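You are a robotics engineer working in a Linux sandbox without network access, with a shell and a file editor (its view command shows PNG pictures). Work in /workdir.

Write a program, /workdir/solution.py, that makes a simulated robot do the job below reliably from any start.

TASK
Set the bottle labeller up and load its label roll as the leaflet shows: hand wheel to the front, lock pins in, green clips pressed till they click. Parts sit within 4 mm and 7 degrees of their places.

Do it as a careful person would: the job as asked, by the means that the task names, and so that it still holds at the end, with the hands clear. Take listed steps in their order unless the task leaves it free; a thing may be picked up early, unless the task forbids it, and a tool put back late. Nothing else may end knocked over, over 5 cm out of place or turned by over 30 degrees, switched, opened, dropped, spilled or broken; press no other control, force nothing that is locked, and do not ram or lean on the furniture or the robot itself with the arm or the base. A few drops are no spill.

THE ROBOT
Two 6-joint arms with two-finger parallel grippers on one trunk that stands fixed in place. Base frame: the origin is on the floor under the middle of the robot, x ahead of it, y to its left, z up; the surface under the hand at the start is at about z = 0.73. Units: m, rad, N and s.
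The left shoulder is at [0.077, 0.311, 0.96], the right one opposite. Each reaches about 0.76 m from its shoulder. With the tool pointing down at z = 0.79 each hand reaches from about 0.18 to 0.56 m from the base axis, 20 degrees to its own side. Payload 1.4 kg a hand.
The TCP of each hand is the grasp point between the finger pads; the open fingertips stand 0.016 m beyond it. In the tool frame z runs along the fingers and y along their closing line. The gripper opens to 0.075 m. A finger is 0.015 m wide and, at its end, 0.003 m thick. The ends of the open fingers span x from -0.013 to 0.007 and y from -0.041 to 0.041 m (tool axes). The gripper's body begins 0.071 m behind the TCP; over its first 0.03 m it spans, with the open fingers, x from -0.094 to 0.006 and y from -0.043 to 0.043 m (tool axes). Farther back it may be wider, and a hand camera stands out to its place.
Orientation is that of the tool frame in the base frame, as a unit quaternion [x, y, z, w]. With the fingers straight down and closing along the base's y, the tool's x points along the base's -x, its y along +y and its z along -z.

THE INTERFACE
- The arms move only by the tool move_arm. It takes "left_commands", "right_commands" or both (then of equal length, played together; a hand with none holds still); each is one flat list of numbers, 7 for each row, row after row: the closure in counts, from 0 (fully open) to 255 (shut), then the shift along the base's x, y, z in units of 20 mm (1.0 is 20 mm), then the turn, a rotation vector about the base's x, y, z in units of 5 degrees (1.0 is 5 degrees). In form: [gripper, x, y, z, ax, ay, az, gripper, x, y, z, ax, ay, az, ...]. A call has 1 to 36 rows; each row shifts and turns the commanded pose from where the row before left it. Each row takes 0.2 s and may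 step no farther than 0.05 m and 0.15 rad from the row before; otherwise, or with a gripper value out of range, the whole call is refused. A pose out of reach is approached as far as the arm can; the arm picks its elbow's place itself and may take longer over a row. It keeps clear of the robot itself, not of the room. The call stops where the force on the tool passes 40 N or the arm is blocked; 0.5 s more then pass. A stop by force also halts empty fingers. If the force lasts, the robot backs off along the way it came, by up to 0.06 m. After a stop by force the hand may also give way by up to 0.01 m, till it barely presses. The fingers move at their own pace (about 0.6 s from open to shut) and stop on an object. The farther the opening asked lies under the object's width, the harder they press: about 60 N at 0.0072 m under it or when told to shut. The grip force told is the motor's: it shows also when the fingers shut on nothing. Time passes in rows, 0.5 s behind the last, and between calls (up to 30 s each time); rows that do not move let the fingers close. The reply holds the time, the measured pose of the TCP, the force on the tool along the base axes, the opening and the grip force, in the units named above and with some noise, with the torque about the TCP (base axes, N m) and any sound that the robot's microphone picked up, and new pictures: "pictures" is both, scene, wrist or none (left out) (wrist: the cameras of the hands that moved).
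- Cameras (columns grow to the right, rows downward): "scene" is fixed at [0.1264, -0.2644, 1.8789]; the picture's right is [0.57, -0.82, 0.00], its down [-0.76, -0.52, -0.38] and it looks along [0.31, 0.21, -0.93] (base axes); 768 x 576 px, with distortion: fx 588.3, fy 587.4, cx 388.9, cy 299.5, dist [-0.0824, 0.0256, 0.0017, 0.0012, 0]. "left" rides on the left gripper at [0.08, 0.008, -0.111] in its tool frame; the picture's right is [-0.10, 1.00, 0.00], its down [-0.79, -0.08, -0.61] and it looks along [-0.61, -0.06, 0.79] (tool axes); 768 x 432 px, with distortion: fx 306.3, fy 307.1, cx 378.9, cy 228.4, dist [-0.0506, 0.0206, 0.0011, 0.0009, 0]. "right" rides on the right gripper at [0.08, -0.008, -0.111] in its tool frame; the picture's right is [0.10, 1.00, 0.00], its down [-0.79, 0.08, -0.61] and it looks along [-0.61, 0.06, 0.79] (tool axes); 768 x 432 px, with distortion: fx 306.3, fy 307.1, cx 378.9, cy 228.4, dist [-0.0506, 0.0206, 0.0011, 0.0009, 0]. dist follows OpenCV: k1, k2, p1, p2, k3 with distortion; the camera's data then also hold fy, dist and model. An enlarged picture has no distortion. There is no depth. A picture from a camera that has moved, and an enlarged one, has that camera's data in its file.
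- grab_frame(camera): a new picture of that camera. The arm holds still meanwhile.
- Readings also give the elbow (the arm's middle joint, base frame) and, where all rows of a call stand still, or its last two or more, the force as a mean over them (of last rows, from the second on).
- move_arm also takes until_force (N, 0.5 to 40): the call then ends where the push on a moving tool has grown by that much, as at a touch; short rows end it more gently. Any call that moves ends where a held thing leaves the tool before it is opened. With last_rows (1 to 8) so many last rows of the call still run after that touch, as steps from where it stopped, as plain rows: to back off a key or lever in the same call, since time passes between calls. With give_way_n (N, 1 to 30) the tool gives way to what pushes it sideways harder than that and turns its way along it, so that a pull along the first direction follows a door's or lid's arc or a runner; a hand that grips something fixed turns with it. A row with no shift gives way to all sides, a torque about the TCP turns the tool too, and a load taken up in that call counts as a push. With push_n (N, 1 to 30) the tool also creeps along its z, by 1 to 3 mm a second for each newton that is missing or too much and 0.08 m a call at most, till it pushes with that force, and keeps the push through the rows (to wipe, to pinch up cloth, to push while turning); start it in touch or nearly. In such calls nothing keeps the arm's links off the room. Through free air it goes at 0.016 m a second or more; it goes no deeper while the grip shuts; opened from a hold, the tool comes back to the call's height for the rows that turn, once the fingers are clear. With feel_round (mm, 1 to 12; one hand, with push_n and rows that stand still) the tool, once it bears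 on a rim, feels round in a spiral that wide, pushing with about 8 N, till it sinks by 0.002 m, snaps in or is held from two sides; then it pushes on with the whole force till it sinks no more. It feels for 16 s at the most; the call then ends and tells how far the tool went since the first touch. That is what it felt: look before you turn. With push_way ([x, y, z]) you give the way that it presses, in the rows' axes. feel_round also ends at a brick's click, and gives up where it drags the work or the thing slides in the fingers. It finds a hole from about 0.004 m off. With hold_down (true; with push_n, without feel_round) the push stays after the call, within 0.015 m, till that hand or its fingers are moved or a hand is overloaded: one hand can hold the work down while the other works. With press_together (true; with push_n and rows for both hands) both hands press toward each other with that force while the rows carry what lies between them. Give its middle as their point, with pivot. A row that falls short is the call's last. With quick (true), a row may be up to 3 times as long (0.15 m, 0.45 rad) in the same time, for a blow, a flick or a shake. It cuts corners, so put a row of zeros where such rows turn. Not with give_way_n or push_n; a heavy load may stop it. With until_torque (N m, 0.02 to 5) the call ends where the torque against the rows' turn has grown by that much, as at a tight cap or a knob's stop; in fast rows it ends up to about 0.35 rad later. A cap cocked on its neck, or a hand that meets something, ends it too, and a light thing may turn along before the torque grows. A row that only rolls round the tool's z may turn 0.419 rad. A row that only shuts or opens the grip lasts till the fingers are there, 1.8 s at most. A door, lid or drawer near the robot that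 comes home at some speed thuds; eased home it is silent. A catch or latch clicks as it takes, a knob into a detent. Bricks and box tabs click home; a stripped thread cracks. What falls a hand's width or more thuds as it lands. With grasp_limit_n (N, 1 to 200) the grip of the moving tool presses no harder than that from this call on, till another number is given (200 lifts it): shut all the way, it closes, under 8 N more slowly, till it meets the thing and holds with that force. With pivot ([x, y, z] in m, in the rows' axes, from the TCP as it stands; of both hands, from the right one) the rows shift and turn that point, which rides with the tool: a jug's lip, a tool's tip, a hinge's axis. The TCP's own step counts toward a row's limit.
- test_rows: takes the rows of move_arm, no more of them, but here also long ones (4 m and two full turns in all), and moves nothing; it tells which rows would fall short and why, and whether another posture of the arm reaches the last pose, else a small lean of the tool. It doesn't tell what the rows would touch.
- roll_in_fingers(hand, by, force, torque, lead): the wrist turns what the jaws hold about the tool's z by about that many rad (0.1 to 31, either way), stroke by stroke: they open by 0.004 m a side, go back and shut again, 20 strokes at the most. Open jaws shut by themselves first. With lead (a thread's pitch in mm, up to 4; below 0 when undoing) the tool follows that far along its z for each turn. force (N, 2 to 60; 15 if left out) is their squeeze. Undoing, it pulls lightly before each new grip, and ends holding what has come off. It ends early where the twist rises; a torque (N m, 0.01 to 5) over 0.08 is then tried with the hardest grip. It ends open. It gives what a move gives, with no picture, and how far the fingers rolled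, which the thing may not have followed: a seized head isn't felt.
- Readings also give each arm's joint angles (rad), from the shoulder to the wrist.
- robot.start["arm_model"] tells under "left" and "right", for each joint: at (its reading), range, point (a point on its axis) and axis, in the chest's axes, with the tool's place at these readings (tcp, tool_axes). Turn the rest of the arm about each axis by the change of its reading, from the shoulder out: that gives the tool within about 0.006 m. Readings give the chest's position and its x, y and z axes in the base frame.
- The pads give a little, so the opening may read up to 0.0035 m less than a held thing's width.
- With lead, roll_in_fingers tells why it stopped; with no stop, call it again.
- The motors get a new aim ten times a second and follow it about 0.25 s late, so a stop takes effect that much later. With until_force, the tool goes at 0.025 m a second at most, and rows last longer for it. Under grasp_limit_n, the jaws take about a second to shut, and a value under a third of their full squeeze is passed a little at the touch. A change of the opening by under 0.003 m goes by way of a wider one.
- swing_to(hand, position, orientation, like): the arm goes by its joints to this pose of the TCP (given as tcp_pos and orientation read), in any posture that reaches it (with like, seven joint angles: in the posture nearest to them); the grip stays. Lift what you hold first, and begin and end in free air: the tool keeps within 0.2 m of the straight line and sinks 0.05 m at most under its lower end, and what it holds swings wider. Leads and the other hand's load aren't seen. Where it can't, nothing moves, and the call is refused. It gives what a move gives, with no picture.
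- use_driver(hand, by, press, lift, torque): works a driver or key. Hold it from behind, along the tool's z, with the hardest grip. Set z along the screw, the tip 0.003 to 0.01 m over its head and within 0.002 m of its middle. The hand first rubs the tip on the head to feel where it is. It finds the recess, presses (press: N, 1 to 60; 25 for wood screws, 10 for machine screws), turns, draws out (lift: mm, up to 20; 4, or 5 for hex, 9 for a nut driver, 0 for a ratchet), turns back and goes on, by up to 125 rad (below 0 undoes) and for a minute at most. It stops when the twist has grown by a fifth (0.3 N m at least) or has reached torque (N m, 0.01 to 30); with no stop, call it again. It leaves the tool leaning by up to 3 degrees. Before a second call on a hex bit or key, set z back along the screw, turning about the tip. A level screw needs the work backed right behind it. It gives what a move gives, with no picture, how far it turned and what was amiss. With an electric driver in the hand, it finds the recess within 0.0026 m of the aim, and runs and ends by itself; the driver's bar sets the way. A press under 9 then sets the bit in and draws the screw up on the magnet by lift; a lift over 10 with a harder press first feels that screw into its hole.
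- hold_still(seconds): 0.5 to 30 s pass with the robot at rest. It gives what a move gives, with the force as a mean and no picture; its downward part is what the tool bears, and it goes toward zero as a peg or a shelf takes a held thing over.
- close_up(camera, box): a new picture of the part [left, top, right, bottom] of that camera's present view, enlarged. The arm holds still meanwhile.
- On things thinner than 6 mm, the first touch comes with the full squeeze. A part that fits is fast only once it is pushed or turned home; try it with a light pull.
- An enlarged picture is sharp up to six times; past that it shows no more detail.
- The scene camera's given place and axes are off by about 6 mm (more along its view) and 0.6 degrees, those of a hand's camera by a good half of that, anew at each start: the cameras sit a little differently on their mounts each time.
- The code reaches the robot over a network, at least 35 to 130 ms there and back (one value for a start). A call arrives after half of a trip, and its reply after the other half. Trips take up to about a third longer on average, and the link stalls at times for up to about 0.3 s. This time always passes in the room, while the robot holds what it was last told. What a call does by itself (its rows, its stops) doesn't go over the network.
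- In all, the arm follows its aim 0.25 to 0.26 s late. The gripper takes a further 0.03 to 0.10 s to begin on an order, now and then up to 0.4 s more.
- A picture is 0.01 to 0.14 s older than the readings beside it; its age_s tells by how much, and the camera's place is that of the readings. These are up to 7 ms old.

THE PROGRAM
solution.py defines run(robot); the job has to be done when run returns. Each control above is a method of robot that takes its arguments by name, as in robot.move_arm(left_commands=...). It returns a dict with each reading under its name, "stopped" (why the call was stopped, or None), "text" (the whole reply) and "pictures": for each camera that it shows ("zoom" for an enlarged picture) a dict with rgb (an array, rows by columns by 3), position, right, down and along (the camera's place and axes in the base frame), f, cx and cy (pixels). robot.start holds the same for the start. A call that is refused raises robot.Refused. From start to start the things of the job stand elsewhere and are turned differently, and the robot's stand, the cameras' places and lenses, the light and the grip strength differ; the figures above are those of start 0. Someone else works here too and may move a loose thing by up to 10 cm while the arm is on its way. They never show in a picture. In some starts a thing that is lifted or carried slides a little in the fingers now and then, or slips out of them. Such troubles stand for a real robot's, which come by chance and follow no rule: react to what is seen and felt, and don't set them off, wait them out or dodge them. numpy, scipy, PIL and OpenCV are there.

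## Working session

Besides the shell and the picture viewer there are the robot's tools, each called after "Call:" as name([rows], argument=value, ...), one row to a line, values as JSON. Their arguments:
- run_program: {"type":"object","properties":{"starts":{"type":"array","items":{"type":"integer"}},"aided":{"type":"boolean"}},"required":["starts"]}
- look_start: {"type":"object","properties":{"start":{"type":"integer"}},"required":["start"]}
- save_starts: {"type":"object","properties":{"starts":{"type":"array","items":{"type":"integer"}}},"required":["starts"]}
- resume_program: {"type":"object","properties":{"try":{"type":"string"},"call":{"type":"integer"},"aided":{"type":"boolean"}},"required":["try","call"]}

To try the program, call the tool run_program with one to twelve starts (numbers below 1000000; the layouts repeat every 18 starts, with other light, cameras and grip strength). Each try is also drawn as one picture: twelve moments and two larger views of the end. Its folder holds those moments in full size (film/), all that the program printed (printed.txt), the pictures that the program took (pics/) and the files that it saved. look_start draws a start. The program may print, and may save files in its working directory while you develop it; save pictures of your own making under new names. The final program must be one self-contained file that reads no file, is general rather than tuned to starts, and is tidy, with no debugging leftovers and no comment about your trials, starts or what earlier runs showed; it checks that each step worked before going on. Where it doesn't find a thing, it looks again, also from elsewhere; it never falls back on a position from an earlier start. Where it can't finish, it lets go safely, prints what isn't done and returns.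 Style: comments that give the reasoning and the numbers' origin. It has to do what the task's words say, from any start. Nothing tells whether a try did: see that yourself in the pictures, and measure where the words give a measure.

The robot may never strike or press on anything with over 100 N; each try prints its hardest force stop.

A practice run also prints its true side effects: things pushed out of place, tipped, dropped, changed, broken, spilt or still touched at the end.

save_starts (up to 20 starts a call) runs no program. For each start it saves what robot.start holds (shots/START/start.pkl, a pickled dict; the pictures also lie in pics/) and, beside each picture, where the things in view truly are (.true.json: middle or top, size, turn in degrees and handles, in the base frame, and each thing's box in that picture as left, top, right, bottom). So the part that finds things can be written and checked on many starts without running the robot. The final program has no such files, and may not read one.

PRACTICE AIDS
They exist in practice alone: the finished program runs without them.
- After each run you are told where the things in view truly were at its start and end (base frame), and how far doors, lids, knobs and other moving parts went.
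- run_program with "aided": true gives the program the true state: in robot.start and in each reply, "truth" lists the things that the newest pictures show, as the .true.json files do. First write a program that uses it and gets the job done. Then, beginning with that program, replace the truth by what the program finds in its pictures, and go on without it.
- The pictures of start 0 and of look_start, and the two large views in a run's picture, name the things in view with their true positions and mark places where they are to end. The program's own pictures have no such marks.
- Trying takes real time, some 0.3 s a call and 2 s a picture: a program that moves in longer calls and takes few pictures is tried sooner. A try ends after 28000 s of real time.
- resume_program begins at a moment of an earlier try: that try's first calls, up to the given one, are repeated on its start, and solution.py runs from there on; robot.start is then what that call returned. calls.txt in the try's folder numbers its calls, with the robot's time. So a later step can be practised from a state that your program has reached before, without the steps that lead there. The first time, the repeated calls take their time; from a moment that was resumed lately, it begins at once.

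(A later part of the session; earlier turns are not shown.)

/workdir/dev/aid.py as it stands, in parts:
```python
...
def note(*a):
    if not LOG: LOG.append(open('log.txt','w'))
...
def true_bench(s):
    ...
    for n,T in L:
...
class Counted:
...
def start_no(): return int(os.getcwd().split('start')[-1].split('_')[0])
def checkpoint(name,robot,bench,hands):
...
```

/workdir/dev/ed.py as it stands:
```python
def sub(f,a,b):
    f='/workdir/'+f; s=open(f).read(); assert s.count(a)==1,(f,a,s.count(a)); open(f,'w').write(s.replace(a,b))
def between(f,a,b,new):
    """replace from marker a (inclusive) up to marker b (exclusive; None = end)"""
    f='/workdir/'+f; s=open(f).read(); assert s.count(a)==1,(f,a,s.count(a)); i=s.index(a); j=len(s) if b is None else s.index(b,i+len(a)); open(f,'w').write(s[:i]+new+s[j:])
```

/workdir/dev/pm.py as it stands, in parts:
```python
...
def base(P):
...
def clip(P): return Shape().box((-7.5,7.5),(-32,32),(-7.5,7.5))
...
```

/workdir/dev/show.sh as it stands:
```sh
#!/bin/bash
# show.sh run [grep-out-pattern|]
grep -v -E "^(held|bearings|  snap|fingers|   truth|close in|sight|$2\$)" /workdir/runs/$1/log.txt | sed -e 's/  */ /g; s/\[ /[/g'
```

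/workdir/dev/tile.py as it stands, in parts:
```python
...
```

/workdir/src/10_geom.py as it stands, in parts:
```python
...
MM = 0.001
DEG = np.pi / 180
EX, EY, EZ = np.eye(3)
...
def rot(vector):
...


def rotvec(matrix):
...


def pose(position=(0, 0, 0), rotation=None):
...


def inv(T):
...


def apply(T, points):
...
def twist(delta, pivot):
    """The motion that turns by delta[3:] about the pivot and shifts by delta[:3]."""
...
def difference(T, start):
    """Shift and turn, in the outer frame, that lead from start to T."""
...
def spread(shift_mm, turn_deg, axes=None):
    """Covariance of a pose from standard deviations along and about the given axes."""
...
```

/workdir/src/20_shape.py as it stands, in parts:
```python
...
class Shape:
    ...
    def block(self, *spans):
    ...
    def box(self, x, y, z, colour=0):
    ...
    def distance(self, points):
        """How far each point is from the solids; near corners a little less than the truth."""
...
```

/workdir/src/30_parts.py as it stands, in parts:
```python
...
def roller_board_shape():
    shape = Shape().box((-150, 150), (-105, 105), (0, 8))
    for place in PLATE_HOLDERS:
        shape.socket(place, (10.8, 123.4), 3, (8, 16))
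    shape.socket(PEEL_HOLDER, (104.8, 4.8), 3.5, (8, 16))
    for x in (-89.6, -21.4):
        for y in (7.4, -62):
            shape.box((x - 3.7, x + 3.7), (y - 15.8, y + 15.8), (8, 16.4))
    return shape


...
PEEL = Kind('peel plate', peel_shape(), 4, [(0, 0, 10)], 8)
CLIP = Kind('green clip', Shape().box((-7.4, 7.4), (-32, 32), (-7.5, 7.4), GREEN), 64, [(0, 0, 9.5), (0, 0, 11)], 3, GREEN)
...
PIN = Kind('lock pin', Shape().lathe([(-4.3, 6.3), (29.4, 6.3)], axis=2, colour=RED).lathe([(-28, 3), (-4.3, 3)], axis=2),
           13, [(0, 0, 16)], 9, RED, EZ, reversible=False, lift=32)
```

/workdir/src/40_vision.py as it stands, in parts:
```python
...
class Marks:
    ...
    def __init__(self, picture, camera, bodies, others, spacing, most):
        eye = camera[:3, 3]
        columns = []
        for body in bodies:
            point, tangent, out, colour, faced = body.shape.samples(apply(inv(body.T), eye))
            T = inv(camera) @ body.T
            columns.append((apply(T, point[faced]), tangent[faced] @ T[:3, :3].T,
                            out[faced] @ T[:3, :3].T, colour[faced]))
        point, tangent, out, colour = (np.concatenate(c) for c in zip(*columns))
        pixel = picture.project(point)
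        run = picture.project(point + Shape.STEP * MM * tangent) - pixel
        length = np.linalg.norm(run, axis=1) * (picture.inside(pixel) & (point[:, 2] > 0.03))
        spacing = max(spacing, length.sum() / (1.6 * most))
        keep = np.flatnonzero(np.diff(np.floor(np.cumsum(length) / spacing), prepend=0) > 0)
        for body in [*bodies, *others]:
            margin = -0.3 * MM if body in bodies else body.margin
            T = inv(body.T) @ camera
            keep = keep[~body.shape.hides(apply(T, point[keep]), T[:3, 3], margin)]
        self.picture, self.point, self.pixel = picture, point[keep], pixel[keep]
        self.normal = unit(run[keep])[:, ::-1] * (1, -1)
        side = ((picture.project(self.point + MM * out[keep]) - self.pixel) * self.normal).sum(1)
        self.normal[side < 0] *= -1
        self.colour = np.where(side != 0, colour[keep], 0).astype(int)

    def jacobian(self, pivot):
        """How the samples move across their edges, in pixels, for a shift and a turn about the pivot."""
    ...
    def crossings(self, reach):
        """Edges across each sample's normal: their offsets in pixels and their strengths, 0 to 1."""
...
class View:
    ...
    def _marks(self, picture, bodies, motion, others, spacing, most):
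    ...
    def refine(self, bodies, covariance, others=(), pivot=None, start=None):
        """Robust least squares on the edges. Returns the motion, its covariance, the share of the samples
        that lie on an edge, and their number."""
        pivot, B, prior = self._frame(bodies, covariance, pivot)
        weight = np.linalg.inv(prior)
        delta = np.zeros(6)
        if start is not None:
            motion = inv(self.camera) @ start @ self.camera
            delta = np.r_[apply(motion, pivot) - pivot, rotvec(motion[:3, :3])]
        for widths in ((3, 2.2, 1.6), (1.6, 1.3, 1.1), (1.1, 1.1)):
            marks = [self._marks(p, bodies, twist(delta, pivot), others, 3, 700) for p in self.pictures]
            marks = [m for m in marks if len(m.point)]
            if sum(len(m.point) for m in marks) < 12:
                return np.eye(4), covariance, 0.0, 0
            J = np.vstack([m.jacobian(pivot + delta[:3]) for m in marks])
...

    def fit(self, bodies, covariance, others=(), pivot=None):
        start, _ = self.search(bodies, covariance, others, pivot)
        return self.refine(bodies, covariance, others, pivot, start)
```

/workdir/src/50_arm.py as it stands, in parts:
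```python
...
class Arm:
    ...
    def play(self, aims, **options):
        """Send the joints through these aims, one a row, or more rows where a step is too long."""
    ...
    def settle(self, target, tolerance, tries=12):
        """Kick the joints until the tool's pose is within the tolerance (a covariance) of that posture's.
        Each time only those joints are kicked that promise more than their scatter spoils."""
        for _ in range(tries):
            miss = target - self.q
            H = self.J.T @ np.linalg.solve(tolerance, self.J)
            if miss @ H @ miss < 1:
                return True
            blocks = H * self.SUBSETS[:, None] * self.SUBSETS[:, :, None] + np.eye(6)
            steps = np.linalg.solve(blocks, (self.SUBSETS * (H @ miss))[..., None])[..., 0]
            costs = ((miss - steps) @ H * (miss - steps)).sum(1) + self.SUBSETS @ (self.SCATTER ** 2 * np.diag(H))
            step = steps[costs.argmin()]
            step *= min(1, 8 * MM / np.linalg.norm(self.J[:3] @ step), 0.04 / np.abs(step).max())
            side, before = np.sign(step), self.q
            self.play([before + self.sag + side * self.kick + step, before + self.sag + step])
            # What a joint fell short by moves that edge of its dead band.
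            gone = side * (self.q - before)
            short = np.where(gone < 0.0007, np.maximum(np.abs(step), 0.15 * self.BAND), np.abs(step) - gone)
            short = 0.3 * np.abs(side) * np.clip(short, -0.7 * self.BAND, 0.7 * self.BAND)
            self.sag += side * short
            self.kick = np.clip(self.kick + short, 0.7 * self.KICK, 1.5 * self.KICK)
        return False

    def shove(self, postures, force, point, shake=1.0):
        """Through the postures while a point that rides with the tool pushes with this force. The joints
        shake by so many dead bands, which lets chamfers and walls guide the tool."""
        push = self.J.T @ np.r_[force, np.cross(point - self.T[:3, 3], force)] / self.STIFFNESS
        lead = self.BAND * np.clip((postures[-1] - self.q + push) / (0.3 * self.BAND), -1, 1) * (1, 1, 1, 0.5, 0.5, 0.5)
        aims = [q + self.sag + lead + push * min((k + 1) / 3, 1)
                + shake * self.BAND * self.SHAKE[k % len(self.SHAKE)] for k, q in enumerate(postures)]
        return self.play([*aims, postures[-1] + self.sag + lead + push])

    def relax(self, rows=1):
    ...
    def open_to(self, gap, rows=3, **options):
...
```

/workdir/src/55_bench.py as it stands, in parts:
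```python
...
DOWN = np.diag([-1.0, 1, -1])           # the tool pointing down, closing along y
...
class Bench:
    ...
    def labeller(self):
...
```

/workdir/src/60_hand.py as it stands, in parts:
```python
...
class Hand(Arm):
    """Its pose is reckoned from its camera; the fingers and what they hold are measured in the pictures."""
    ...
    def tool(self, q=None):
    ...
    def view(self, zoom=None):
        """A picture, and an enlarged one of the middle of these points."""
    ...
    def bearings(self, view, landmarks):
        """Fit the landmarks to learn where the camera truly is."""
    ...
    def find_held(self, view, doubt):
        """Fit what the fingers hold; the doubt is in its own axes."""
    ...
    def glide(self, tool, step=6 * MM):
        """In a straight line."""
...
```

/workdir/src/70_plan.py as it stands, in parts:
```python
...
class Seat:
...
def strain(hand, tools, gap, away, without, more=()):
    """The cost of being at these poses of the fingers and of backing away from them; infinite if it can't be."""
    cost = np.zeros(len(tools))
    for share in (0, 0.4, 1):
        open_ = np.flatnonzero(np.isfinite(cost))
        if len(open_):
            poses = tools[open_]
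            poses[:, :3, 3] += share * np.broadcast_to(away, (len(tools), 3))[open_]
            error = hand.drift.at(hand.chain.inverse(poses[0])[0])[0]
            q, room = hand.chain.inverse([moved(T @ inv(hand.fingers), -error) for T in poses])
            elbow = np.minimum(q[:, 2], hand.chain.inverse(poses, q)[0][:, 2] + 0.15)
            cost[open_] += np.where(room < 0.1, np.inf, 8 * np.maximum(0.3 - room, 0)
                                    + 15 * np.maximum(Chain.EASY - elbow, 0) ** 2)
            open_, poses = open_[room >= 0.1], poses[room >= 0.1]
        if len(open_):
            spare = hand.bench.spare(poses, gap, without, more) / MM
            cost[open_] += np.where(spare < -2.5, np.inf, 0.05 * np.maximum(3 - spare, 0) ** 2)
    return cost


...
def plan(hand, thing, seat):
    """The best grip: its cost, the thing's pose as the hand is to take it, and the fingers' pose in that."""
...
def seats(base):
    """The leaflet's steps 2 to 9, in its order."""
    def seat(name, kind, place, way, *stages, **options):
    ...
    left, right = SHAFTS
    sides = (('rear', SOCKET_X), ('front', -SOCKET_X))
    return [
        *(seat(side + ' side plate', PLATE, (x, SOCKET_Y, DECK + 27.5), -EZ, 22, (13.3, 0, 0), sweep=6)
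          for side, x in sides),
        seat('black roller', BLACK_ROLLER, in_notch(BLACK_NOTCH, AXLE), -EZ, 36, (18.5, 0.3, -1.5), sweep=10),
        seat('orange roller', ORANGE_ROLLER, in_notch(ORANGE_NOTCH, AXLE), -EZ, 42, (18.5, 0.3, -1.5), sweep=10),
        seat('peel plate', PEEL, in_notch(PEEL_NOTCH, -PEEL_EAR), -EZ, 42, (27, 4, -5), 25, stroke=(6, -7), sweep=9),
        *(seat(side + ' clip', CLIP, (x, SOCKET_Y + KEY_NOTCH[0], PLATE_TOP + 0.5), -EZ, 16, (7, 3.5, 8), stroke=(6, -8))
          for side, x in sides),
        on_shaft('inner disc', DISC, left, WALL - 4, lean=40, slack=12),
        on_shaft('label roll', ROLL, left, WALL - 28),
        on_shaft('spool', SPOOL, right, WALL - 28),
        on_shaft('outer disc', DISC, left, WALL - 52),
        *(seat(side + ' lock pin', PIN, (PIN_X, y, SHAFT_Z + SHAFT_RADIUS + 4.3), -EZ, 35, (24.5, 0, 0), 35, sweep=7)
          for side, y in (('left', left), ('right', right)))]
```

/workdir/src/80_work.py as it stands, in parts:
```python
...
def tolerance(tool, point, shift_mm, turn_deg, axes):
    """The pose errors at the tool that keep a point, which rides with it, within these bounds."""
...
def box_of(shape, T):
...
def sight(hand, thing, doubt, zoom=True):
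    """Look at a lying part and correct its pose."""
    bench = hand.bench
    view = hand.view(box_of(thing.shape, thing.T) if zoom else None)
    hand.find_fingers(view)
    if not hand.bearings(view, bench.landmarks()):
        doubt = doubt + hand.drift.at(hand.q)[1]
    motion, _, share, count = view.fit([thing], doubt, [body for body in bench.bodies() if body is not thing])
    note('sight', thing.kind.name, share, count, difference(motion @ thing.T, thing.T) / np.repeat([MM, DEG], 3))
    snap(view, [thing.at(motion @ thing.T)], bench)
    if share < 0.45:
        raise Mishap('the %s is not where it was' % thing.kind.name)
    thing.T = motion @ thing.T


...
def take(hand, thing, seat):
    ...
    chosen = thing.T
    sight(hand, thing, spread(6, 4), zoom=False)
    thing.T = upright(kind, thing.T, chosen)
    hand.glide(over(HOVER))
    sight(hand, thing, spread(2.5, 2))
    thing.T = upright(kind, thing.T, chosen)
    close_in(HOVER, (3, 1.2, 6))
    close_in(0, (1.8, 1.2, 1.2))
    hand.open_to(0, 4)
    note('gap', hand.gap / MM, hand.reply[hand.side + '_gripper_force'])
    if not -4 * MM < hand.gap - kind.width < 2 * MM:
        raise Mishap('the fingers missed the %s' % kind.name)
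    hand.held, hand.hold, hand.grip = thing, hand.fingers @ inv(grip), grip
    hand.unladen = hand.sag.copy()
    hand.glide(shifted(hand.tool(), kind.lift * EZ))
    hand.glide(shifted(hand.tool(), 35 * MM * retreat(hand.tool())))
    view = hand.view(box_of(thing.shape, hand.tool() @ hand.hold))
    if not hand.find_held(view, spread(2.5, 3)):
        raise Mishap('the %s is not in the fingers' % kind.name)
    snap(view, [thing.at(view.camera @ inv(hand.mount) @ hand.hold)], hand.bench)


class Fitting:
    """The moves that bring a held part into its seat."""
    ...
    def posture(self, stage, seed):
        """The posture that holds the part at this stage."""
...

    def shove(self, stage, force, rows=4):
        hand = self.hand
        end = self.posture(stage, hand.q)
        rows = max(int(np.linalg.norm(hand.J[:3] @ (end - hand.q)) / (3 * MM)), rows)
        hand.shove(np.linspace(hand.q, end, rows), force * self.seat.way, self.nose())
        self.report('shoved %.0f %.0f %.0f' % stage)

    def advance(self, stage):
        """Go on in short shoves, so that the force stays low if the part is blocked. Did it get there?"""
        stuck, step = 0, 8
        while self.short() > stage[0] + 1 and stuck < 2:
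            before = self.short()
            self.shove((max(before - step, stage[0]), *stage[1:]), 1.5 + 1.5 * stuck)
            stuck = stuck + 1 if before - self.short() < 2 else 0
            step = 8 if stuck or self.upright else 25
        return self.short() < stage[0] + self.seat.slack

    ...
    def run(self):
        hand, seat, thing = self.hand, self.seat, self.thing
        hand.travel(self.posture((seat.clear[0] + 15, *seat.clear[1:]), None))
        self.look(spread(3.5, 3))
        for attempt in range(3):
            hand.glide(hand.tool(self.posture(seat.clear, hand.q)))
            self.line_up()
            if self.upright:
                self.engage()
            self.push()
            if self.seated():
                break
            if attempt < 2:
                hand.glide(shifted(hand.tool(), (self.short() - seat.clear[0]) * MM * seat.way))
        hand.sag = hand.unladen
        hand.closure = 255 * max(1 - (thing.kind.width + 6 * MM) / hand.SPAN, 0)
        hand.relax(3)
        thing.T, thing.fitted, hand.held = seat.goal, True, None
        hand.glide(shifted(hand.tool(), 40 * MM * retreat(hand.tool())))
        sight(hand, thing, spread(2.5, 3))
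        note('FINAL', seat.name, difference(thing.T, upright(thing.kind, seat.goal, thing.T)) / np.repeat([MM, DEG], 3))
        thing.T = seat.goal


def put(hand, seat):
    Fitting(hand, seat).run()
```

View /workdir/pics/t.png

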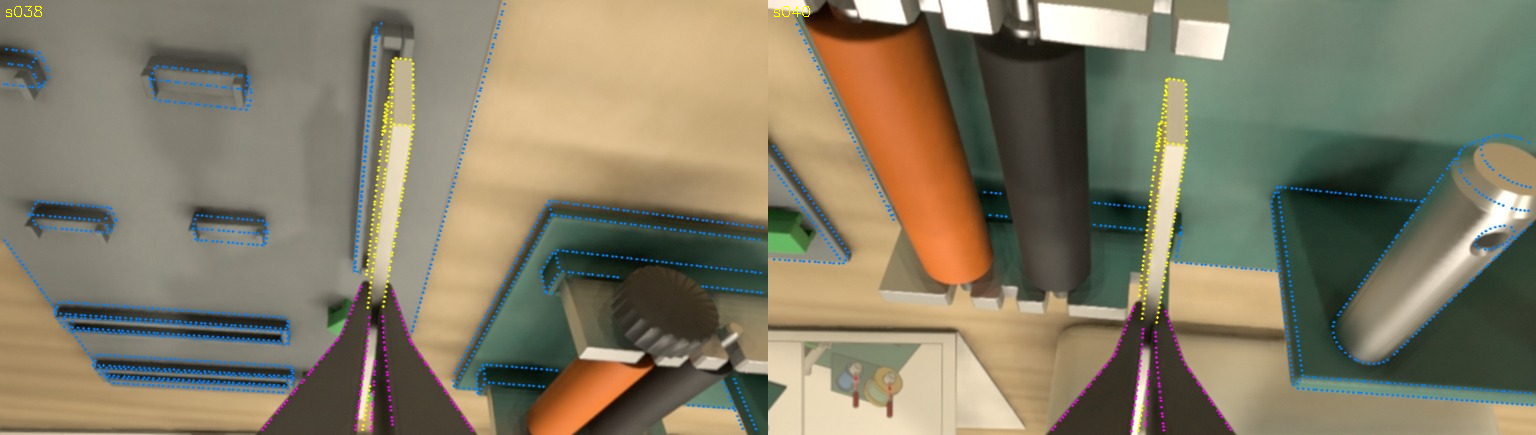

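```bash
cd /workdir; PYTHONPATH=dev python3 - <<'E'
from ed import *
# outline bias as a nuisance parameter
sub('src/40_vision.py',"""        self.colour = np.where(side != 0, colour[keep], 0).astype(int)
""","""        self.outline = side != 0
        self.colour = np.where(self.outline, colour[keep], 0).astype(int)
""")
between('src/40_vision.py',"""        weight = np.linalg.inv(prior)
        delta = np.zeros(6)
""","""    def fit(self""","""        # Blur and light make a thing look a little thicker or thinner. That is a seventh unknown, or it
        # would be taken for a change of distance.
        weight = block_diag(np.linalg.inv(prior), (0.15 * MM) ** -2)
        delta = np.zeros(6)
        if start is not None:
            motion = inv(self.camera) @ start @ self.camera
            delta = np.r_[apply(motion, pivot) - pivot, rotvec(motion[:3, :3])]
        for widths in ((3, 2.2, 1.6), (1.6, 1.3, 1.1), (1.1, 1.1)):
            marks = [self._marks(p, bodies, twist(delta, pivot), others, 3, 700) for p in self.pictures]
            marks = [m for m in marks if len(m.point)]
            if sum(len(m.point) for m in marks) < 12:
                return np.eye(4), covariance, 0.0, 0
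            scale = np.concatenate([m.picture.focal[0] / m.point[:, 2] for m in marks])     # px a metre
            J = np.column_stack([np.vstack([m.jacobian(pivot + delta[:3]) for m in marks]),
                                 scale * np.concatenate([m.outline for m in marks])])
            offset, strength = (np.vstack(c) for c in zip(*(m.crossings(7) for m in marks)))
            slack = np.hypot(0.9, 0.25 * MM * scale)        # bevels and model errors grow with the scale
            step, rows = np.zeros(7), np.arange(len(J))
            for width in widths:
                miss = (offset - (J @ step)[:, None]) / (width * slack[:, None])
                merit = strength * np.exp(-0.5 * miss ** 2)
                choice = merit.argmax(1)
                w = merit[rows, choice] / (self.SCATTER * slack) ** 2
                information = weight + J.T @ (J * w[:, None])
                step = np.linalg.solve(information, J.T @ (w * offset[rows, choice]) - weight[:, :6] @ delta)
            delta = np.r_[delta[:3] + step[:3], rotvec(rot(step[3:6]) @ rot(delta[3:]))]
        share = float(np.mean(merit[rows, choice] > 0.15))
        return (self.camera @ twist(delta, pivot) @ inv(self.camera),
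                B @ np.linalg.inv(information)[:6, :6] @ B.T, share, len(J))

""")
between('src/50_arm.py',"""        for _ in range(tries):
            miss = target - self.q
""","""    def shove(self""","""        sag, kick, idle = self.sag.copy(), self.kick.copy(), 0
        for _ in range(tries):
            miss = target - self.q
            H = self.J.T @ np.linalg.solve(tolerance, self.J)
            if miss @ H @ miss < 1:
                return True
            blocks = H * self.SUBSETS[:, None] * self.SUBSETS[:, :, None] + np.eye(6)
            steps = np.linalg.solve(blocks, (self.SUBSETS * (H @ miss))[..., None])[..., 0]
            costs = ((miss - steps) @ H * (miss - steps)).sum(1) + self.SUBSETS @ (self.SCATTER ** 2 * np.diag(H))
            step = steps[costs.argmin()]
            step *= min(1, 8 * MM / np.linalg.norm(self.J[:3] @ step), 0.04 / np.abs(step).max())
            side, before = np.sign(step), self.q
            self.play([before + self.sag + side * self.kick + step, before + self.sag + step])
            # What a joint fell short by moves that edge of its dead band.
            gone = side * (self.q - before)
            short = np.where(gone < 0.0007, np.maximum(np.abs(step), 0.15 * self.BAND), np.abs(step) - gone)
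            short = 0.3 * np.abs(side) * np.clip(short, -0.7 * self.BAND, 0.7 * self.BAND)
            self.sag = np.clip(self.sag + side * short, sag - self.BAND, sag + self.BAND)
            self.kick = np.clip(self.kick + short, 0.7 * self.KICK, 1.5 * self.KICK)
            idle = idle + 1 if (target - self.q) @ H @ (target - self.q) > 0.9 * miss @ H @ miss else 0
            if idle == 5:
                break
        self.sag, self.kick = sag, kick         # something may be in the way, so these kicks taught nothing
        self.relax()
        return False

""")
sub('src/30_parts.py',"""            shape.box((x - 3.7, x + 3.7), (y - 15.8, y + 15.8), (8, 16.4))
""","""            shape.block((x - 5, x + 5), (y - 18, y + 18), (8, 14))          # a roller's cradle and its horns
            for side in (-1, 1):
                shape.block((x - 5, x + 5), (y + side * 13, y + side * 18), (8, 22))
""")
sub('src/30_parts.py',"13, [(0, 0, 16)], 9","13, [(-1.5, 0, 22)], 9")
sub('src/70_plan.py',"35, (24.5, 0, 0), 35, sweep=7)","35, (24.5, 0, 0), sweep=7, slack=12)")
sub('src/70_plan.py',"for share in (0, 0.4, 1):","for share in (0, 1, 0.4, 0.12, 0.25):")
sub('src/80_work.py',"""    motion, _, share, count = view.fit([thing], doubt, [body""","""    if thing.kind is PEEL and thing.T[2, 2] > 0.9:
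        # It is seen edge on, which tells little of its height and tilt; but what it stands on fixes them.
        known = spread((50, 50, 0.5), (50, 0.3, 50), thing.T[:3, :3])
        doubt = np.linalg.inv(np.linalg.inv(doubt) + np.linalg.inv(known))
    motion, _, share, count = view.fit([thing], doubt, [body""")
sub('src/80_work.py',"""    hand.open_to(0, 4)
""","""    hold = inv(hand.tool()) @ thing.T
    hand.open_to(0, 4)
""")
sub('src/80_work.py',"""    hand.held, hand.hold, hand.grip = thing, hand.fingers @ inv(grip), grip
""","""    # The pads square the part up and centre it; along them it stays as it was.
    slip = difference(inv(hand.fingers) @ hold @ grip, np.eye(4)) * (1, 0, 1, 0, 1, 0)
    hand.held, hand.hold, hand.grip = thing, hand.fingers @ twist(slip, np.zeros(3)) @ inv(grip), grip
""")
sub('src/80_work.py',"if not hand.find_held(view, spread(2.5, 3)):","if not hand.find_held(view, spread(2, (3, 1.5, 3))):")
sub('src/80_work.py',"""        while self.short() > stage[0] + 1 and stuck < 2:
            before = self.short()
""","""        for _ in range(12):
            before = self.short()
            if before < stage[0] + 1 or stuck == 2:
                break
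""")
sub('src/80_work.py',"""def put(hand, seat):
    Fitting(hand, seat).run()
""","""def put(hand, seat):
    thing = hand.held
    Fitting(hand, seat).run()
    if seat.kind is CLIP:
        press(hand, thing, seat)


def press(hand, thing, seat):
    \"\"\"Press a part home from above with the shut fingertips.\"\"\"
    R = seat.goal[:3, :3] @ rot(-EY * 20 * DEG) @ DOWN
    tip = apply(hand.fingers, (6 * MM, 0, 16 * MM))
    top = apply(thing.T, (-1 * MM, 0, thing.shape.middle[2] + thing.shape.half[2]))

    def over(height):
        return pose(top + height * EZ - R @ tip, R)

    hand.closure = 255
    hand.glide(over(22 * MM))
    hand.bearings(hand.view(box_of(thing.shape, thing.T)), hand.bench.labeller())
    hand.glide(over(8 * MM))
    hand.settle(hand.posture(over(8 * MM), hand.q)[0], tolerance(over(0), top, (1.5, 3, 3), 3, seat.goal[:3, :3]))
    hand.shove(np.linspace(hand.q, hand.posture(over(0), hand.q)[0], 4), -1.5 * EZ, top, shake=0)
    for force in (3, 6, 9, 12, 16, 20, 25):
        hand.shove([hand.q] * 3, -force * EZ, top, shake=0)
        note('press', force, hand.reply[hand.side + '_force'], (apply(hand.tool(), tip) - top) / MM)
        if 'click' in hand.reply['text']:
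            break
    hand.play(np.linspace(hand.aim, hand.q + hand.sag, 4))
    hand.glide(over(30 * MM))
    sight(hand, thing, spread(2.5, 3))
    note('PRESSED', difference(thing.T, seat.goal) / np.repeat([MM, DEG], 3))
""")
sub('src/80_work.py',"""        thing.T = seat.goal


""","""

""")
sub('src/70_plan.py',"16, (7, 3.5, 8), stroke=(6, -8))","16, (7, 3.5, 8), stroke=(6, -8), slack=4)")
sub('src/50_arm.py',"aims = [q + self.sag + lead + push * min((k + 1) / 3, 1)","aims = [q + self.sag + lead + push * min((k + 1) / 3, 1)")
E
cat > dev/e2.py <<'E'
def run(robot):
    s=start_no(); robot=Counted(robot); b=true_bench(s)
    H={s:Hand(robot,s,b) for s in ('left','right')}
    S=seats(b.base.T)
    for k in ([0,1,5,6] if s<18 else [0,1,4] if s<36 else range(7,13)):
        h=H['right' if k<7 else 'left']
        th=min([x for x in b.things if x.kind is S[k].kind and not x.fitted],key=lambda x:plan(h,x,S[k])[0]+(x.T[0,3]*20 if k<2 else 0))
        take(h,th,S[k]); checkpoint('t%d'%k,robot,b,H)
        put(h,S[k]); checkpoint('p%d'%k,robot,b,H)
_run=run
def run(robot):
    try: _run(robot)
    except Exception:
        import traceback; note(traceback.format_exc())
E
./build.sh dev/aid.py dev/e2.py; cat dev/t1.py
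```

```text
from lib import *
exec(open('aid.py').read())
class R: pass
for s in map(int,sys.argv[1:]):
    r=R(); r.start=pickle.load(open(f'../shots/{s}/start.pkl','rb')); b=true_bench(s)
    H={h:Hand(r,h,b) for h in ('left','right')}; out=[]; t=time.time()
    for k,seat in enumerate(seats(b.base.T)):
        h=H['right' if k<7 else 'left']
        th=min([x for x in b.things if x.kind is seat.kind and not x.fitted],key=lambda x:x.T[0,3])
        c,T,G=plan(h,th,seat)
        out.append('%s:%s'%(seat.name.split()[-1][:4],'--' if not np.isfinite(c) else '%.1f/%d/%d'%(c,round(np.degrees(np.arctan2(G[0,2],-G[2,2]))),round(np.degrees(np.arcsin((T@G)[2,1]))))))
        th.T=seat.goal; th.fitted=True
    print(s,' '.join(out),'%.0fs'%(time.time()-t))
```

Call:
run_program(starts=[0,2,18,19], aided=true)

```text
start 0: the program ran to its end; ended at 431 s after 417 calls; force stops 0; side effects: none; picture: runs/019_start0/film.png
truly, at the start (base frame, m): yellow guide disc middle [0.345, 0.457, 0.772], turned -91.0 degrees; yellow guide disc middle [0.425, 0.456, 0.772], turned -91.0 degrees; label roll middle [0.363, 0.352, 0.766], turned -91.0 degrees; blue take-up spool middle [0.585, 0.304, 0.755], turned 19.0 degrees; red lock pin middle [0.535, 0.479, 0.77], turned -91.0 degrees; red lock pin middle [0.535, 0.424, 0.77], turned -91.0 degrees; side plate middle [0.5, -0.28, 0.765], turned -90.0 degrees; side plate middle [0.558, -0.28, 0.765], turned -90.0 degrees; orange drive roller middle [0.391, -0.275, 0.755], turned -85.0 degrees; black roller middle [0.392, -0.386, 0.744], turned 110.0 degrees; white peel plate middle [0.38, -0.173, 0.756], turned -90.0 degrees; green axle clip middle [0.5, -0.177, 0.745], turned -90.0 degrees; green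 axle clip middle [0.558, -0.177, 0.745], turned -90.0 degrees; reel board middle [0.449, 0.406, 0.748], turned -91.0 degrees; pink cleaning cloth middle [0.38, 0.673, 0.755]; roller board middle [0.44, -0.245, 0.74], turned -90.0 degrees
truly, at the end (base frame, m): yellow guide disc middle [0.345, 0.457, 0.772], turned -91.0 degrees; yellow guide disc middle [0.425, 0.456, 0.772], turned -91.0 degrees; label roll middle [0.363, 0.352, 0.766], turned -91.0 degrees; blue take-up spool middle [0.585, 0.304, 0.755], turned 19.0 degrees; red lock pin middle [0.535, 0.479, 0.77], turned -91.0 degrees; red lock pin middle [0.535, 0.424, 0.77], turned -91.0 degrees; side plate middle [0.526, -0.02, 0.767], turned -90.0 degrees; side plate middle [0.414, -0.02, 0.767], turned -90.0 degrees; orange drive roller middle [0.391, -0.275, 0.755], turned -85.0 degrees; black roller middle [0.392, -0.386, 0.744], turned 110.0 degrees; white peel plate middle [0.38, -0.173, 0.756], turned -90.0 degrees; green axle clip middle [0.553, -0.028, 0.747], turned -87.0 degrees; green axle clip middle [0.414, -0.028, 0.797], turned -90.0 degrees; labeller base middle [0.47, 0.075, 0.782], turned -90.0 degrees; roller board middle [0.44, -0.245, 0.74], turned -90.0 degrees; reel board middle [0.449, 0.406, 0.748], turned -91.0 degrees

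start 2: the program ran to its end; ended at 404 s after 382 calls; force stops 0; side effects: none; picture: runs/019_start2/film.png
truly, at the start (base frame, m): yellow guide disc middle [0.387, 0.361, 0.772], turned -93.0 degrees; yellow guide disc middle [0.467, 0.357, 0.772], turned -93.0 degrees; label roll middle [0.424, 0.304, 0.766], turned -86.0 degrees; blue take-up spool middle [0.377, 0.05, 0.75], turned -58.0 degrees; red lock pin middle [0.578, 0.376, 0.77], turned -93.0 degrees; red lock pin middle [0.575, 0.321, 0.77], turned -93.0 degrees; side plate middle [0.539, -0.378, 0.765], turned -88.0 degrees; side plate middle [0.597, -0.376, 0.765], turned -88.0 degrees; orange drive roller middle [0.654, -0.415, 0.747], turned -2.0 degrees; black roller middle [0.452, -0.444, 0.752], turned 103.0 degrees; white peel plate middle [0.414, -0.276, 0.756], turned -88.0 degrees; green axle clip middle [0.534, -0.275, 0.745], turned -88.0 degrees; green axle clip middle [0.592, -0.273, 0.745], turned -88.0 degrees; pink cleaning cloth middle [0.43, 0.573, 0.755]; reel board middle [0.489, 0.305, 0.748], turned -93.0 degrees; washing tray middle [0.52, 0.57, 0.742], turned -90.0 degrees
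truly, at the end (base frame, m): yellow guide disc middle [0.387, 0.361, 0.772], turned -93.0 degrees; yellow guide disc middle [0.467, 0.357, 0.772], turned -93.0 degrees; label roll middle [0.424, 0.304, 0.766], turned -86.0 degrees; blue take-up spool middle [0.377, 0.05, 0.75], turned -58.0 degrees; red lock pin middle [0.578, 0.376, 0.77], turned -93.0 degrees; red lock pin middle [0.575, 0.321, 0.77], turned -93.0 degrees; side plate middle [0.576, -0.12, 0.767], turned -90.0 degrees; side plate middle [0.464, -0.12, 0.767], turned -90.0 degrees; orange drive roller middle [0.654, -0.415, 0.747], turned -2.0 degrees; black roller middle [0.452, -0.444, 0.752], turned 103.0 degrees; white peel plate middle [0.414, -0.276, 0.756], turned -88.0 degrees; green axle clip middle [0.576, -0.128, 0.797], turned -90.0 degrees; green axle clip middle [0.493, -0.128, 0.747], turned -93.0 degrees; labeller base middle [0.52, -0.025, 0.782], turned -90.0 degrees; roller board middle [0.477, -0.346, 0.74], turned -88.0 degrees; pink cleaning cloth middle [0.43, 0.573, 0.755]

start 18: the program ran to its end; ended at 189 s after 170 calls; force stops 0; side effects: none; picture: runs/019_start18/film.png
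truly, at the start (base frame, m): yellow guide disc middle [0.345, 0.457, 0.772], turned -91.0 degrees; yellow guide disc middle [0.425, 0.456, 0.772], turned -91.0 degrees; label roll middle [0.363, 0.352, 0.766], turned -91.0 degrees; blue take-up spool middle [0.585, 0.304, 0.755], turned 19.0 degrees; red lock pin middle [0.535, 0.479, 0.77], turned -91.0 degrees; red lock pin middle [0.535, 0.424, 0.77], turned -91.0 degrees; side plate middle [0.5, -0.28, 0.765], turned -90.0 degrees; side plate middle [0.558, -0.28, 0.765], turned -90.0 degrees; orange drive roller middle [0.391, -0.275, 0.755], turned -85.0 degrees; black roller middle [0.392, -0.386, 0.744], turned 110.0 degrees; white peel plate middle [0.38, -0.173, 0.756], turned -90.0 degrees; green axle clip middle [0.5, -0.177, 0.745], turned -90.0 degrees; green axle clip middle [0.558, -0.177, 0.745], turned -90.0 degrees; reel board middle [0.449, 0.406, 0.748], turned -91.0 degrees; roller board middle [0.44, -0.245, 0.74], turned -90.0 degrees; pink cleaning cloth middle [0.38, 0.673, 0.755]
truly, at the end (base frame, m): yellow guide disc middle [0.345, 0.457, 0.772], turned -91.0 degrees; yellow guide disc middle [0.425, 0.456, 0.772], turned -91.0 degrees; label roll middle [0.363, 0.352, 0.766], turned -91.0 degrees; red lock pin middle [0.535, 0.479, 0.77], turned -91.0 degrees; red lock pin middle [0.535, 0.424, 0.77], turned -91.0 degrees; side plate middle [0.526, -0.02, 0.767], turned -90.0 degrees; side plate middle [0.414, -0.02, 0.767], turned -90.0 degrees; orange drive roller middle [0.391, -0.275, 0.755], turned -85.0 degrees; black roller middle [0.392, -0.386, 0.744], turned 110.0 degrees; white peel plate middle [0.469, 0.025, 0.781], turned -90.0 degrees; green axle clip middle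 [0.5, -0.177, 0.745], turned -90.0 degrees; green axle clip middle [0.558, -0.177, 0.745], turned -90.0 degrees; labeller base middle [0.47, 0.075, 0.782], turned -90.0 degrees; roller board middle [0.44, -0.245, 0.74], turned -90.0 degrees; reel board middle [0.449, 0.406, 0.748], turned -91.0 degrees; pink cleaning cloth middle [0.38, 0.673, 0.755]

start 19: the program ran to its end; ended at 195 s after 165 calls; force stops 0; side effects: none; picture: runs/019_start19/film.png
truly, at the start (base frame, m): yellow guide disc middle [0.389, 0.324, 0.772], turned -87.0 degrees; yellow guide disc middle [0.469, 0.327, 0.772], turned -87.0 degrees; label roll middle [0.489, 0.235, 0.767], turned -153.0 degrees; blue take-up spool middle [0.34, 0.108, 0.75], turned 167.0 degrees; red lock pin middle [0.578, 0.357, 0.77], turned -87.0 degrees; red lock pin middle [0.58, 0.302, 0.77], turned -87.0 degrees; side plate middle [0.55, -0.38, 0.765], turned -90.0 degrees; side plate middle [0.608, -0.38, 0.765], turned -90.0 degrees; orange drive roller middle [0.48, -0.45, 0.752], turned 155.0 degrees; black roller middle [0.351, -0.05, 0.744], turned 19.0 degrees; white peel plate middle [0.43, -0.273, 0.756], turned -90.0 degrees; green axle clip middle [0.55, -0.277, 0.745], turned -90.0 degrees; green axle clip middle [0.614, -0.247, 0.745], turned 59.0 degrees; labeller base middle [0.52, -0.025, 0.782], turned -90.0 degrees; roller board middle [0.49, -0.345, 0.74], turned -90.0 degrees; reel board middle [0.496, 0.278, 0.748], turned -87.0 degrees
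truly, at the end (base frame, m): yellow guide disc middle [0.389, 0.324, 0.772], turned -87.0 degrees; yellow guide disc middle [0.469, 0.327, 0.772], turned -87.0 degrees; label roll middle [0.489, 0.235, 0.767], turned -153.0 degrees; blue take-up spool middle [0.34, 0.108, 0.75], turned 167.0 degrees; red lock pin middle [0.578, 0.357, 0.77], turned -87.0 degrees; red lock pin middle [0.58, 0.302, 0.77], turned -87.0 degrees; side plate middle [0.576, -0.12, 0.767], turned -90.0 degrees; side plate middle [0.464, -0.12, 0.767], turned -90.0 degrees; orange drive roller middle [0.48, -0.45, 0.752], turned 155.0 degrees; black roller middle [0.351, -0.05, 0.744], turned 19.0 degrees; white peel plate middle [0.519, -0.075, 0.781], turned -90.0 degrees; green axle clip middle [0.549, -0.277, 0.745], turned -90.0 degrees; green axle clip middle [0.613, -0.247, 0.745], turned 58.0 degrees; labeller base middle [0.52, -0.025, 0.782], turned -90.0 degrees; roller board middle [0.489, -0.345, 0.74], turned -90.0 degrees; teal t-shirt middle [0.797, 0.052, 0.778]
```

```bash
cd /workdir; dev/show.sh 019_start0 "zzz|" | awk '/checkpoint p1/,0' | cut -c1-90 | head -120
```

```text
== checkpoint p1 call 126 t 128.10
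plan 1.11 30.00
gap 62.70 59.80
== checkpoint t5 call 140 t 148.30
line up [5. -0.1 19.3 0.3 7.9 0.1]
line up [5.4 1.3 12.9 0.2 8.4 0.1]
engaged [5.2 0.6 5. -0.2 8.9 0. ]
shoved 3 -8 8 [-0.4 2.6 7.5 0.6 6.6 0.1]
shoved 0 0 0 [2.2 2.9 7.6 0.5 -0.3 0. ]
shoved 0 0 0 [2.1 1.3 5.4 0.3 -0. -0.1]
shoved 0 0 0 [2.2 2.9 6. 0.3 -0.3 0.1]
shoved 0 0 0 [3. 0.5 5.4 0.3 -0.2 -0.1]
seen [3.4 1.3 7.3 1. -4.9 1.4]
line up [2. 2.3 19.8 -0.8 11.3 -1.2]
line up [6.4 3.1 14.1 -0.3 8.9 0.1]
line up [5.6 3.1 13.6 0.1 8.9 -0.3]
line up [7.3 2.1 13.4 -0.5 8.4 -0. ]
engaged [9.8 3.9 4.5 -0.2 8.9 -0. ]
shoved 2 -8 8 [2.3 4.8 7.7 1. 6.3 0.2]
shoved 0 0 0 [5. 5. 8.1 0.8 -0.4 -0.1]
shoved 0 0 0 [5.7 3.3 5.9 0.6 -0.4 -0.1]
shoved 0 0 0 [5.5 5.1 7.1 0.7 -0.9 0.1]
shoved 0 0 0 [6.1 2.7 5.9 0.7 -0.7 -0.2]
seen [7. 3.9 8. 1.1 -5.6 0.5]
line up [0.7 -2.9 9.7 -1.3 13.5 -0.8]
line up [10.1 4.1 18.8 0.8 8.3 -0.1]
line up [8.5 4.3 17. 0.9 8.7 0.2]
line up [8.2 2.2 14.4 -0.2 8.8 0. ]
engaged [10.5 4. 4.4 0. 9.4 0.1]
shoved 2 -8 8 [0.7 3.9 7.9 1. 6.6 0.1]
shoved 0 0 0 [3.4 4.4 8.2 0.9 -0.3 0. ]
shoved 0 0 0 [2.7 3. 5.7 0.6 0. 0.1]
shoved 0 0 0 [3.5 4. 6.6 0.5 -0.5 0. ]
shoved 0 0 0 [4.2 1.6 5.5 0.5 -0.3 -0.1]
seen [5.8 2.8 8.2 0.9 -5.2 0.5]
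FINAL rear clip [-0.7 7.9 1. 0.6 1.8 -0.5]
press 3 [-5.8, -2.9, 0.7] [-7.4 -3.9 -8.4]
press 6 [0.4, 1.1, 6.1] [-9.1 -4.8 -11.2]
press 9 [-5.7, -3.1, 9.0] [-10.1 -5. -12.3]
press 12 [-2.8, -2.7, 13.1] [-12.9 -5. -13.2]
press 16 [0.6, -0.4, 17.9] [-13.7 -5.1 -14.1]
press 20 [-2.4, -2.0, 21.8] [-15.4 -5.3 -14.9]
press 25 [-4.6, -2.6, 25.8] [-19.7 -7. -22.1]
STOPPED stopped in row 1 (right hand): the arm was blocked; the commanded pose is now the 
PRESSED [0.6 9. 0.3 0.2 6.6 0.3]
== checkpoint p5 call 338 t 343.50
plan 1.11 25.00
gap 62.80 59.40
== checkpoint t6 call 367 t 377.00
line up [1.4 2. 14.3 0.4 8.4 -0.3]
line up [5.1 1.3 13.2 -0.1 7.6 0. ]
engaged [3. -0.1 4.8 -0.7 8.4 0. ]
shoved 3 -8 8 [-4. 2.3 5.9 0.6 7.1 0.3]
shoved 0 0 0 [-1.2 1. 1.9 0.3 0.4 0.3]
shoved 0 0 0 [-1.6 0.9 0.5 0.2 0.4 0.2]
seen [0.1 -0.5 1.6 0.6 -4.4 0.4]
FINAL front clip [0.8 -0.3 2.3 -0. -0.2 -0.1]
press 3 [-0.4, 0.6, 5.2] [-3.7 -0.9 -0.5]
press 6 [0.5, -0.2, 9.7] [-5.3 -0. -1.1]
press 9 [-2.6, -2.5, 12.4] [-5.9 0.2 -1.6]
press 12 [-2.8, -3.3, 16.4] [-6.6 0.3 -2.4]
press 16 [-2.8, -1.6, 20.8] [-6.6 -0.5 -3.1]
press 20 [-1.8, -2.0, 25.2] [-7.7 -1.2 -4.2]
press 25 [-3.4, -2.6, 28.2] [-11.3 -3.6 -10. ]
PRESSED [0.6 -0.3 1. 0.3 0.5 0.1]
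== checkpoint p6 call 417 t 431.00
```

```bash
cd /workdir; for s in 18 19; do awk '/checkpoint p1/,0' runs/019_start$s/log.txt | grep -v -E "^(bearings|  snap|fingers|close)" | sed -e 's/  */ /g' | cut -c1-90; done
```

```text
== checkpoint p1 call 115 t 125.70
plan 0.11 30.00
sight peel plate 0.99 164 [ 0.2 0.2 0.1 1. -0. 0.3]
sight peel plate 0.96 440 [-0.7 0.1 0.1 -1.5 -0.2 -0.4]
gap 3.10 60.00
held 0.94 389 [ 0.3 0.1 -0.9 -0.4 -0.4 -0. ]
== checkpoint t4 call 129 t 145.70
held 0.89 391 [ 0.3 -0.1 -0.2 -0. -0.1 -0.1]
 truth-est [0.7 0.8 0.1] elbow 1.35
held 0.91 389 [ 0.1 -0. -0. -0. -0.1 -0.1]
 truth-est [ 0.4 0.6 -0.1] elbow 1.35
line up [ 6.6 -2.6 44.6 -0.4 -5.4 -0.4]
held 0.93 388 [ 0. 0.1 0. 0.1 -0.1 0. ]
 truth-est [0.5 0. 0.4] elbow 1.35
line up [ 4.5 2. 31.1 0.4 -4.1 0.2]
held 0.92 388 [-0. 0. 0. 0. -0. 0.]
 truth-est [ 0.5 0.2 -0.1] elbow 1.35
line up [ 5.5 0.8 31.6 0.1 -4.5 -0. ]
engaged [ 2.9 0.2 22.4 -0.6 -3.8 0.1]
shoved 14 4 -5 [ 1.9 -0.2 11. 0.1 -4.5 0.1]
shoved 6 4 -5 [ 3.6 0. 7.4 0.2 -4.9 -0. ]
shoved 6 4 -5 [ 3. 0.8 7.5 0.2 -4.9 0.1]
shoved 6 4 -5 [ 3.6 -0.6 7.1 0.1 -4.8 -0.1]
shoved 5 -7 -5 [-1.8 2.2 8.1 0.3 -6. -0.1]
shoved 0 0 0 [ 1.1 0. -0.1 -0.2 -0.4 -0.1]
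held 0.86 388 [-0.1 0. 0.3 0.3 -0.1 -0. ]
 truth-est [ 0.8 0.8 -0.5] elbow 1.31
seen [ 1.2 -0.8 1. 0.2 -0.5 -0.1]
sight peel plate 0.98 459 [-1.1 0.4 0.2 -0.1 -0.1 -0.1]
FINAL peel plate [-1.1 0.4 0.2 -0.1 -0.1 -0.1]
== checkpoint p4 call 170 t 188.90
== checkpoint p1 call 116 t 134.80
plan 0.11 30.00
sight peel plate 0.99 149 [ 0. 1.7 0. 4.5 -0. 0. ]
sight peel plate 0.97 465 [-1.2 -1.4 -0.1 -4.8 -0.2 -0.3]
gap 3.10 54.90
held 0.97 413 [-0.5 0.1 -1. -0.5 -0.4 -0.1]
== checkpoint t4 call 134 t 159.60
held 0.90 416 [ 0.3 0.1 -0.8 0. 0.4 0. ]
 truth-est [ 0.3 -0.2 0.6] elbow 1.35
held 0.95 415 [ 0.1 0.1 -0.4 0. 0.2 0.1]
 truth-est [0.2 0.2 0.7] elbow 1.39
line up [ 5.8 2.8 42.8 -0. -5.5 0.7]
held 0.93 415 [ 0. -0. 0. 0.1 -0. -0. ]
 truth-est [-0. 0.2 1. ] elbow 1.39
line up [ 6. -0.2 31.5 0.2 -4.6 -0.2]
engaged [ 2.9 -1. 21.2 -0.3 -3.5 -0. ]
shoved 13 4 -5 [-2.3 0.5 4.5 -0.1 -3.7 0.4]
shoved 2 -7 -5 [-3.9 1.6 5.3 0.5 -5.7 0.2]
shoved 0 0 0 [-0.5 -1.6 0.2 -0.2 -0.2 0.1]
held 0.87 412 [-0.1 -0. 0.2 0.2 -0. -0. ]
 truth-est [-0.3 0.2 1.5] elbow 1.34
seen [-0.7 -0.2 -0. 0.1 -0.4 0.2]
sight peel plate 0.99 455 [-0.7 -0.4 0.2 -0.1 -0.1 0.1]
FINAL peel plate [-0.7 -0.4 0.2 -0.1 -0.1 0.1]
== checkpoint p4 call 165 t 194.70
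```

```bash
cd /workdir; dev/show.sh 019_start2 "zzz|" | awk '/checkpoint p1/,0' | cut -c1-70 | grep -v "line up" | head -90; grep -c SOUND runs/019*/log.txt; awk '/checkpoint t5/,/FINAL rear/' runs/019_start0/log.txt | grep -E "snap|truth|held|seen" | cut -c1-80 | head -16; grep -B1 -E "FINAL|PRESSED" runs/019_start0/log.txt | grep snap | xargs
```

```text
== checkpoint p1 call 78 t 89.40
plan 1.13 30.00
gap 62.70 51.10
== checkpoint t5 call 91 t 108.70
engaged [2.7 -0.7 4.5 -0.2 9. 0.1]
shoved 3 -8 8 [-3.3 1.5 6.3 0.3 6.9 -0. ]
shoved 0 0 0 [1. 1.4 5.7 0.3 -0.4 0.1]
shoved 0 0 0 [0.3 -0.6 3.7 0.2 -0.1 -0.1]
seen [0.6 -0. 4.8 0.5 -0.7 0.1]
FINAL rear clip [0.7 -1.1 2.1 0.5 -0.3 0.6]
press 3 [1.0, 1.3, 6.7] [-4.3 -1.6 -0.6]
press 6 [0.9, 0.3, 10.0] [-5.2 -1.6 -1.3]
press 9 [1.5, 1.5, 12.2] [-5.7 -2. -2. ]
press 12 [-3.3, -0.3, 15.9] [-6.2 -2.5 -3. ]
press 16 [-0.7, 1.1, 19.7] [-7.1 -3.1 -3.7]
press 20 [-5.7, -2.0, 23.3] [-9.1 -2.9 -4.8]
STOPPED stopped in row 5 (right hand): the arm was blocked (hand on so
press 25 [2.4, 2.2, 5.0] [-5.7 -1.2 -0.5]
PRESSED [0.7 -0.6 0.8 0.6 0.8 0.4]
== checkpoint p5 call 137 t 160.20
plan 1.01 25.00
gap 62.90 50.90
== checkpoint t6 call 166 t 194.40
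engaged [2.6 1.7 4.5 -0.1 6.3 0.2]
shoved 3 -8 8 [-1.3 1. 5.9 0.3 6.6 -0.1]
shoved 0 0 0 [2. 1.2 6.6 0.3 -0.4 0.1]
shoved 0 0 0 [1.4 0.5 4.9 0.2 -0.2 0. ]
seen [2.3 0.2 6.4 -0.1 -0.1 -0.8]
engaged [4.3 0.1 4.3 -0.3 9.7 0.1]
shoved 2 -8 8 [0.2 2. 6.2 0.7 6.9 -0.3]
shoved 0 0 0 [3.3 1.9 7. 0.3 -0.2 -0.2]
shoved 0 0 0 [2.7 1.9 5.3 0.2 -0.1 0.1]
seen [4.2 1. 6.2 0.5 -0.2 0.2]
engaged [4.2 0.5 4.4 -0.2 7.3 0. ]
shoved 2 -8 8 [-0.5 2.2 6.2 0.4 6.7 -0.1]
shoved 0 0 0 [2.9 1.3 6.3 0.6 -0.2 -0.1]
shoved 0 0 0 [2.2 1.3 4.8 0.3 -0.1 -0.1]
seen [3.4 0.7 6.3 -0.9 -0.1 -1.9]
FINAL front clip [2. -0. 4.9 0.3 -15.3 0.3]
press 3 [-2.3, -0.3, 1.9] [-7.4 -1.9 -14.7]
press 6 [-5.0, -1.9, 7.0] [-10.3 -2.7 -21.1]
press 9 [-3.7, -1.4, 13.4] [-10.9 -2.5 -22. ]
press 12 [-4.7, -1.2, 17.4] [-10.9 -3.1 -22.4]
press 16 [-4.3, -1.7, 21.6] [-11.6 -3.4 -22.9]
press 20 [-3.4, -0.8, 24.7] [-12.1 -3.6 -23.6]
press 25 [-3.8, -0.3, 28.1] [-16.5 -5.7 -29.3]
Traceback (most recent call last):
 File "solution.py", line 1443, in run
 try: _run(robot)
 ~~~~^^^^^^^
 File "solution.py", line 1440, in run
 put(h,S[k]); checkpoint('p%d'%k,robot,b,H)
 ~~~^^^^^^^^
 File "solution.py", line 1342, in put
 press(hand, thing, seat)
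 ~~~~~^^^^^^^^^^^^^^^^^^^
 File "solution.py", line 1367, in press
 sight(hand, thing, spread(2.5, 3))
 ~~~~~^^^^^^^^^^^^^^^^^^^^^^^^^^^^^
 File "solution.py", line 1151, in sight
 raise Mishap('the %s is not where it was' % thing.kind.name)
<run_path>.Mishap: the green clip is not where it was
runs/019_start0/log.txt:0
runs/019_start18/log.txt:0
runs/019_start19/log.txt:0
runs/019_start2/log.txt:0
held 0.97 356 [-0.   0.   0.1  0.1  1.   0.7]
  snap 24
   truth-est [0.3 0.3 0.8] elbow 0.86
held 0.97 357 [-0.  -0.   0.  -0.  -0.1 -0.1]
  snap 25
   truth-est [0.1 0.1 0.2] elbow 0.92
held 0.97 357 [ 0. -0.  0. -0. -0. -0.]
  snap 26
   truth-est [-0.4  0.7 -0.4] elbow 0.89
held 0.97 365 [ 0.  -0.  -0.2  0.6 -4.2  1.6]
  snap 27
   truth-est [0.6 0.7 0.3] elbow 1.25
seen [ 3.4  1.3  7.3  1.  -4.9  1.4]
held 0.98 357 [-0.   0.   0.2 -0.5  4.1 -1.3]
  snap 28
   truth-est [ 0.   0.7 -0.3] elbow 0.67
snap 10 snap 20 snap 38 snap 39 snap 47 snap 48
```

```bash
cd /workdir; R=runs/019_start0; python3 dev/tile.py pics/t.png 2 1.0 1.2 $R/s026.jpg $R/s027.jpg $R/s038.jpg $R/s046.jpg $R/s047.jpg $R/s048.jpg
```

```text
(no output)
```

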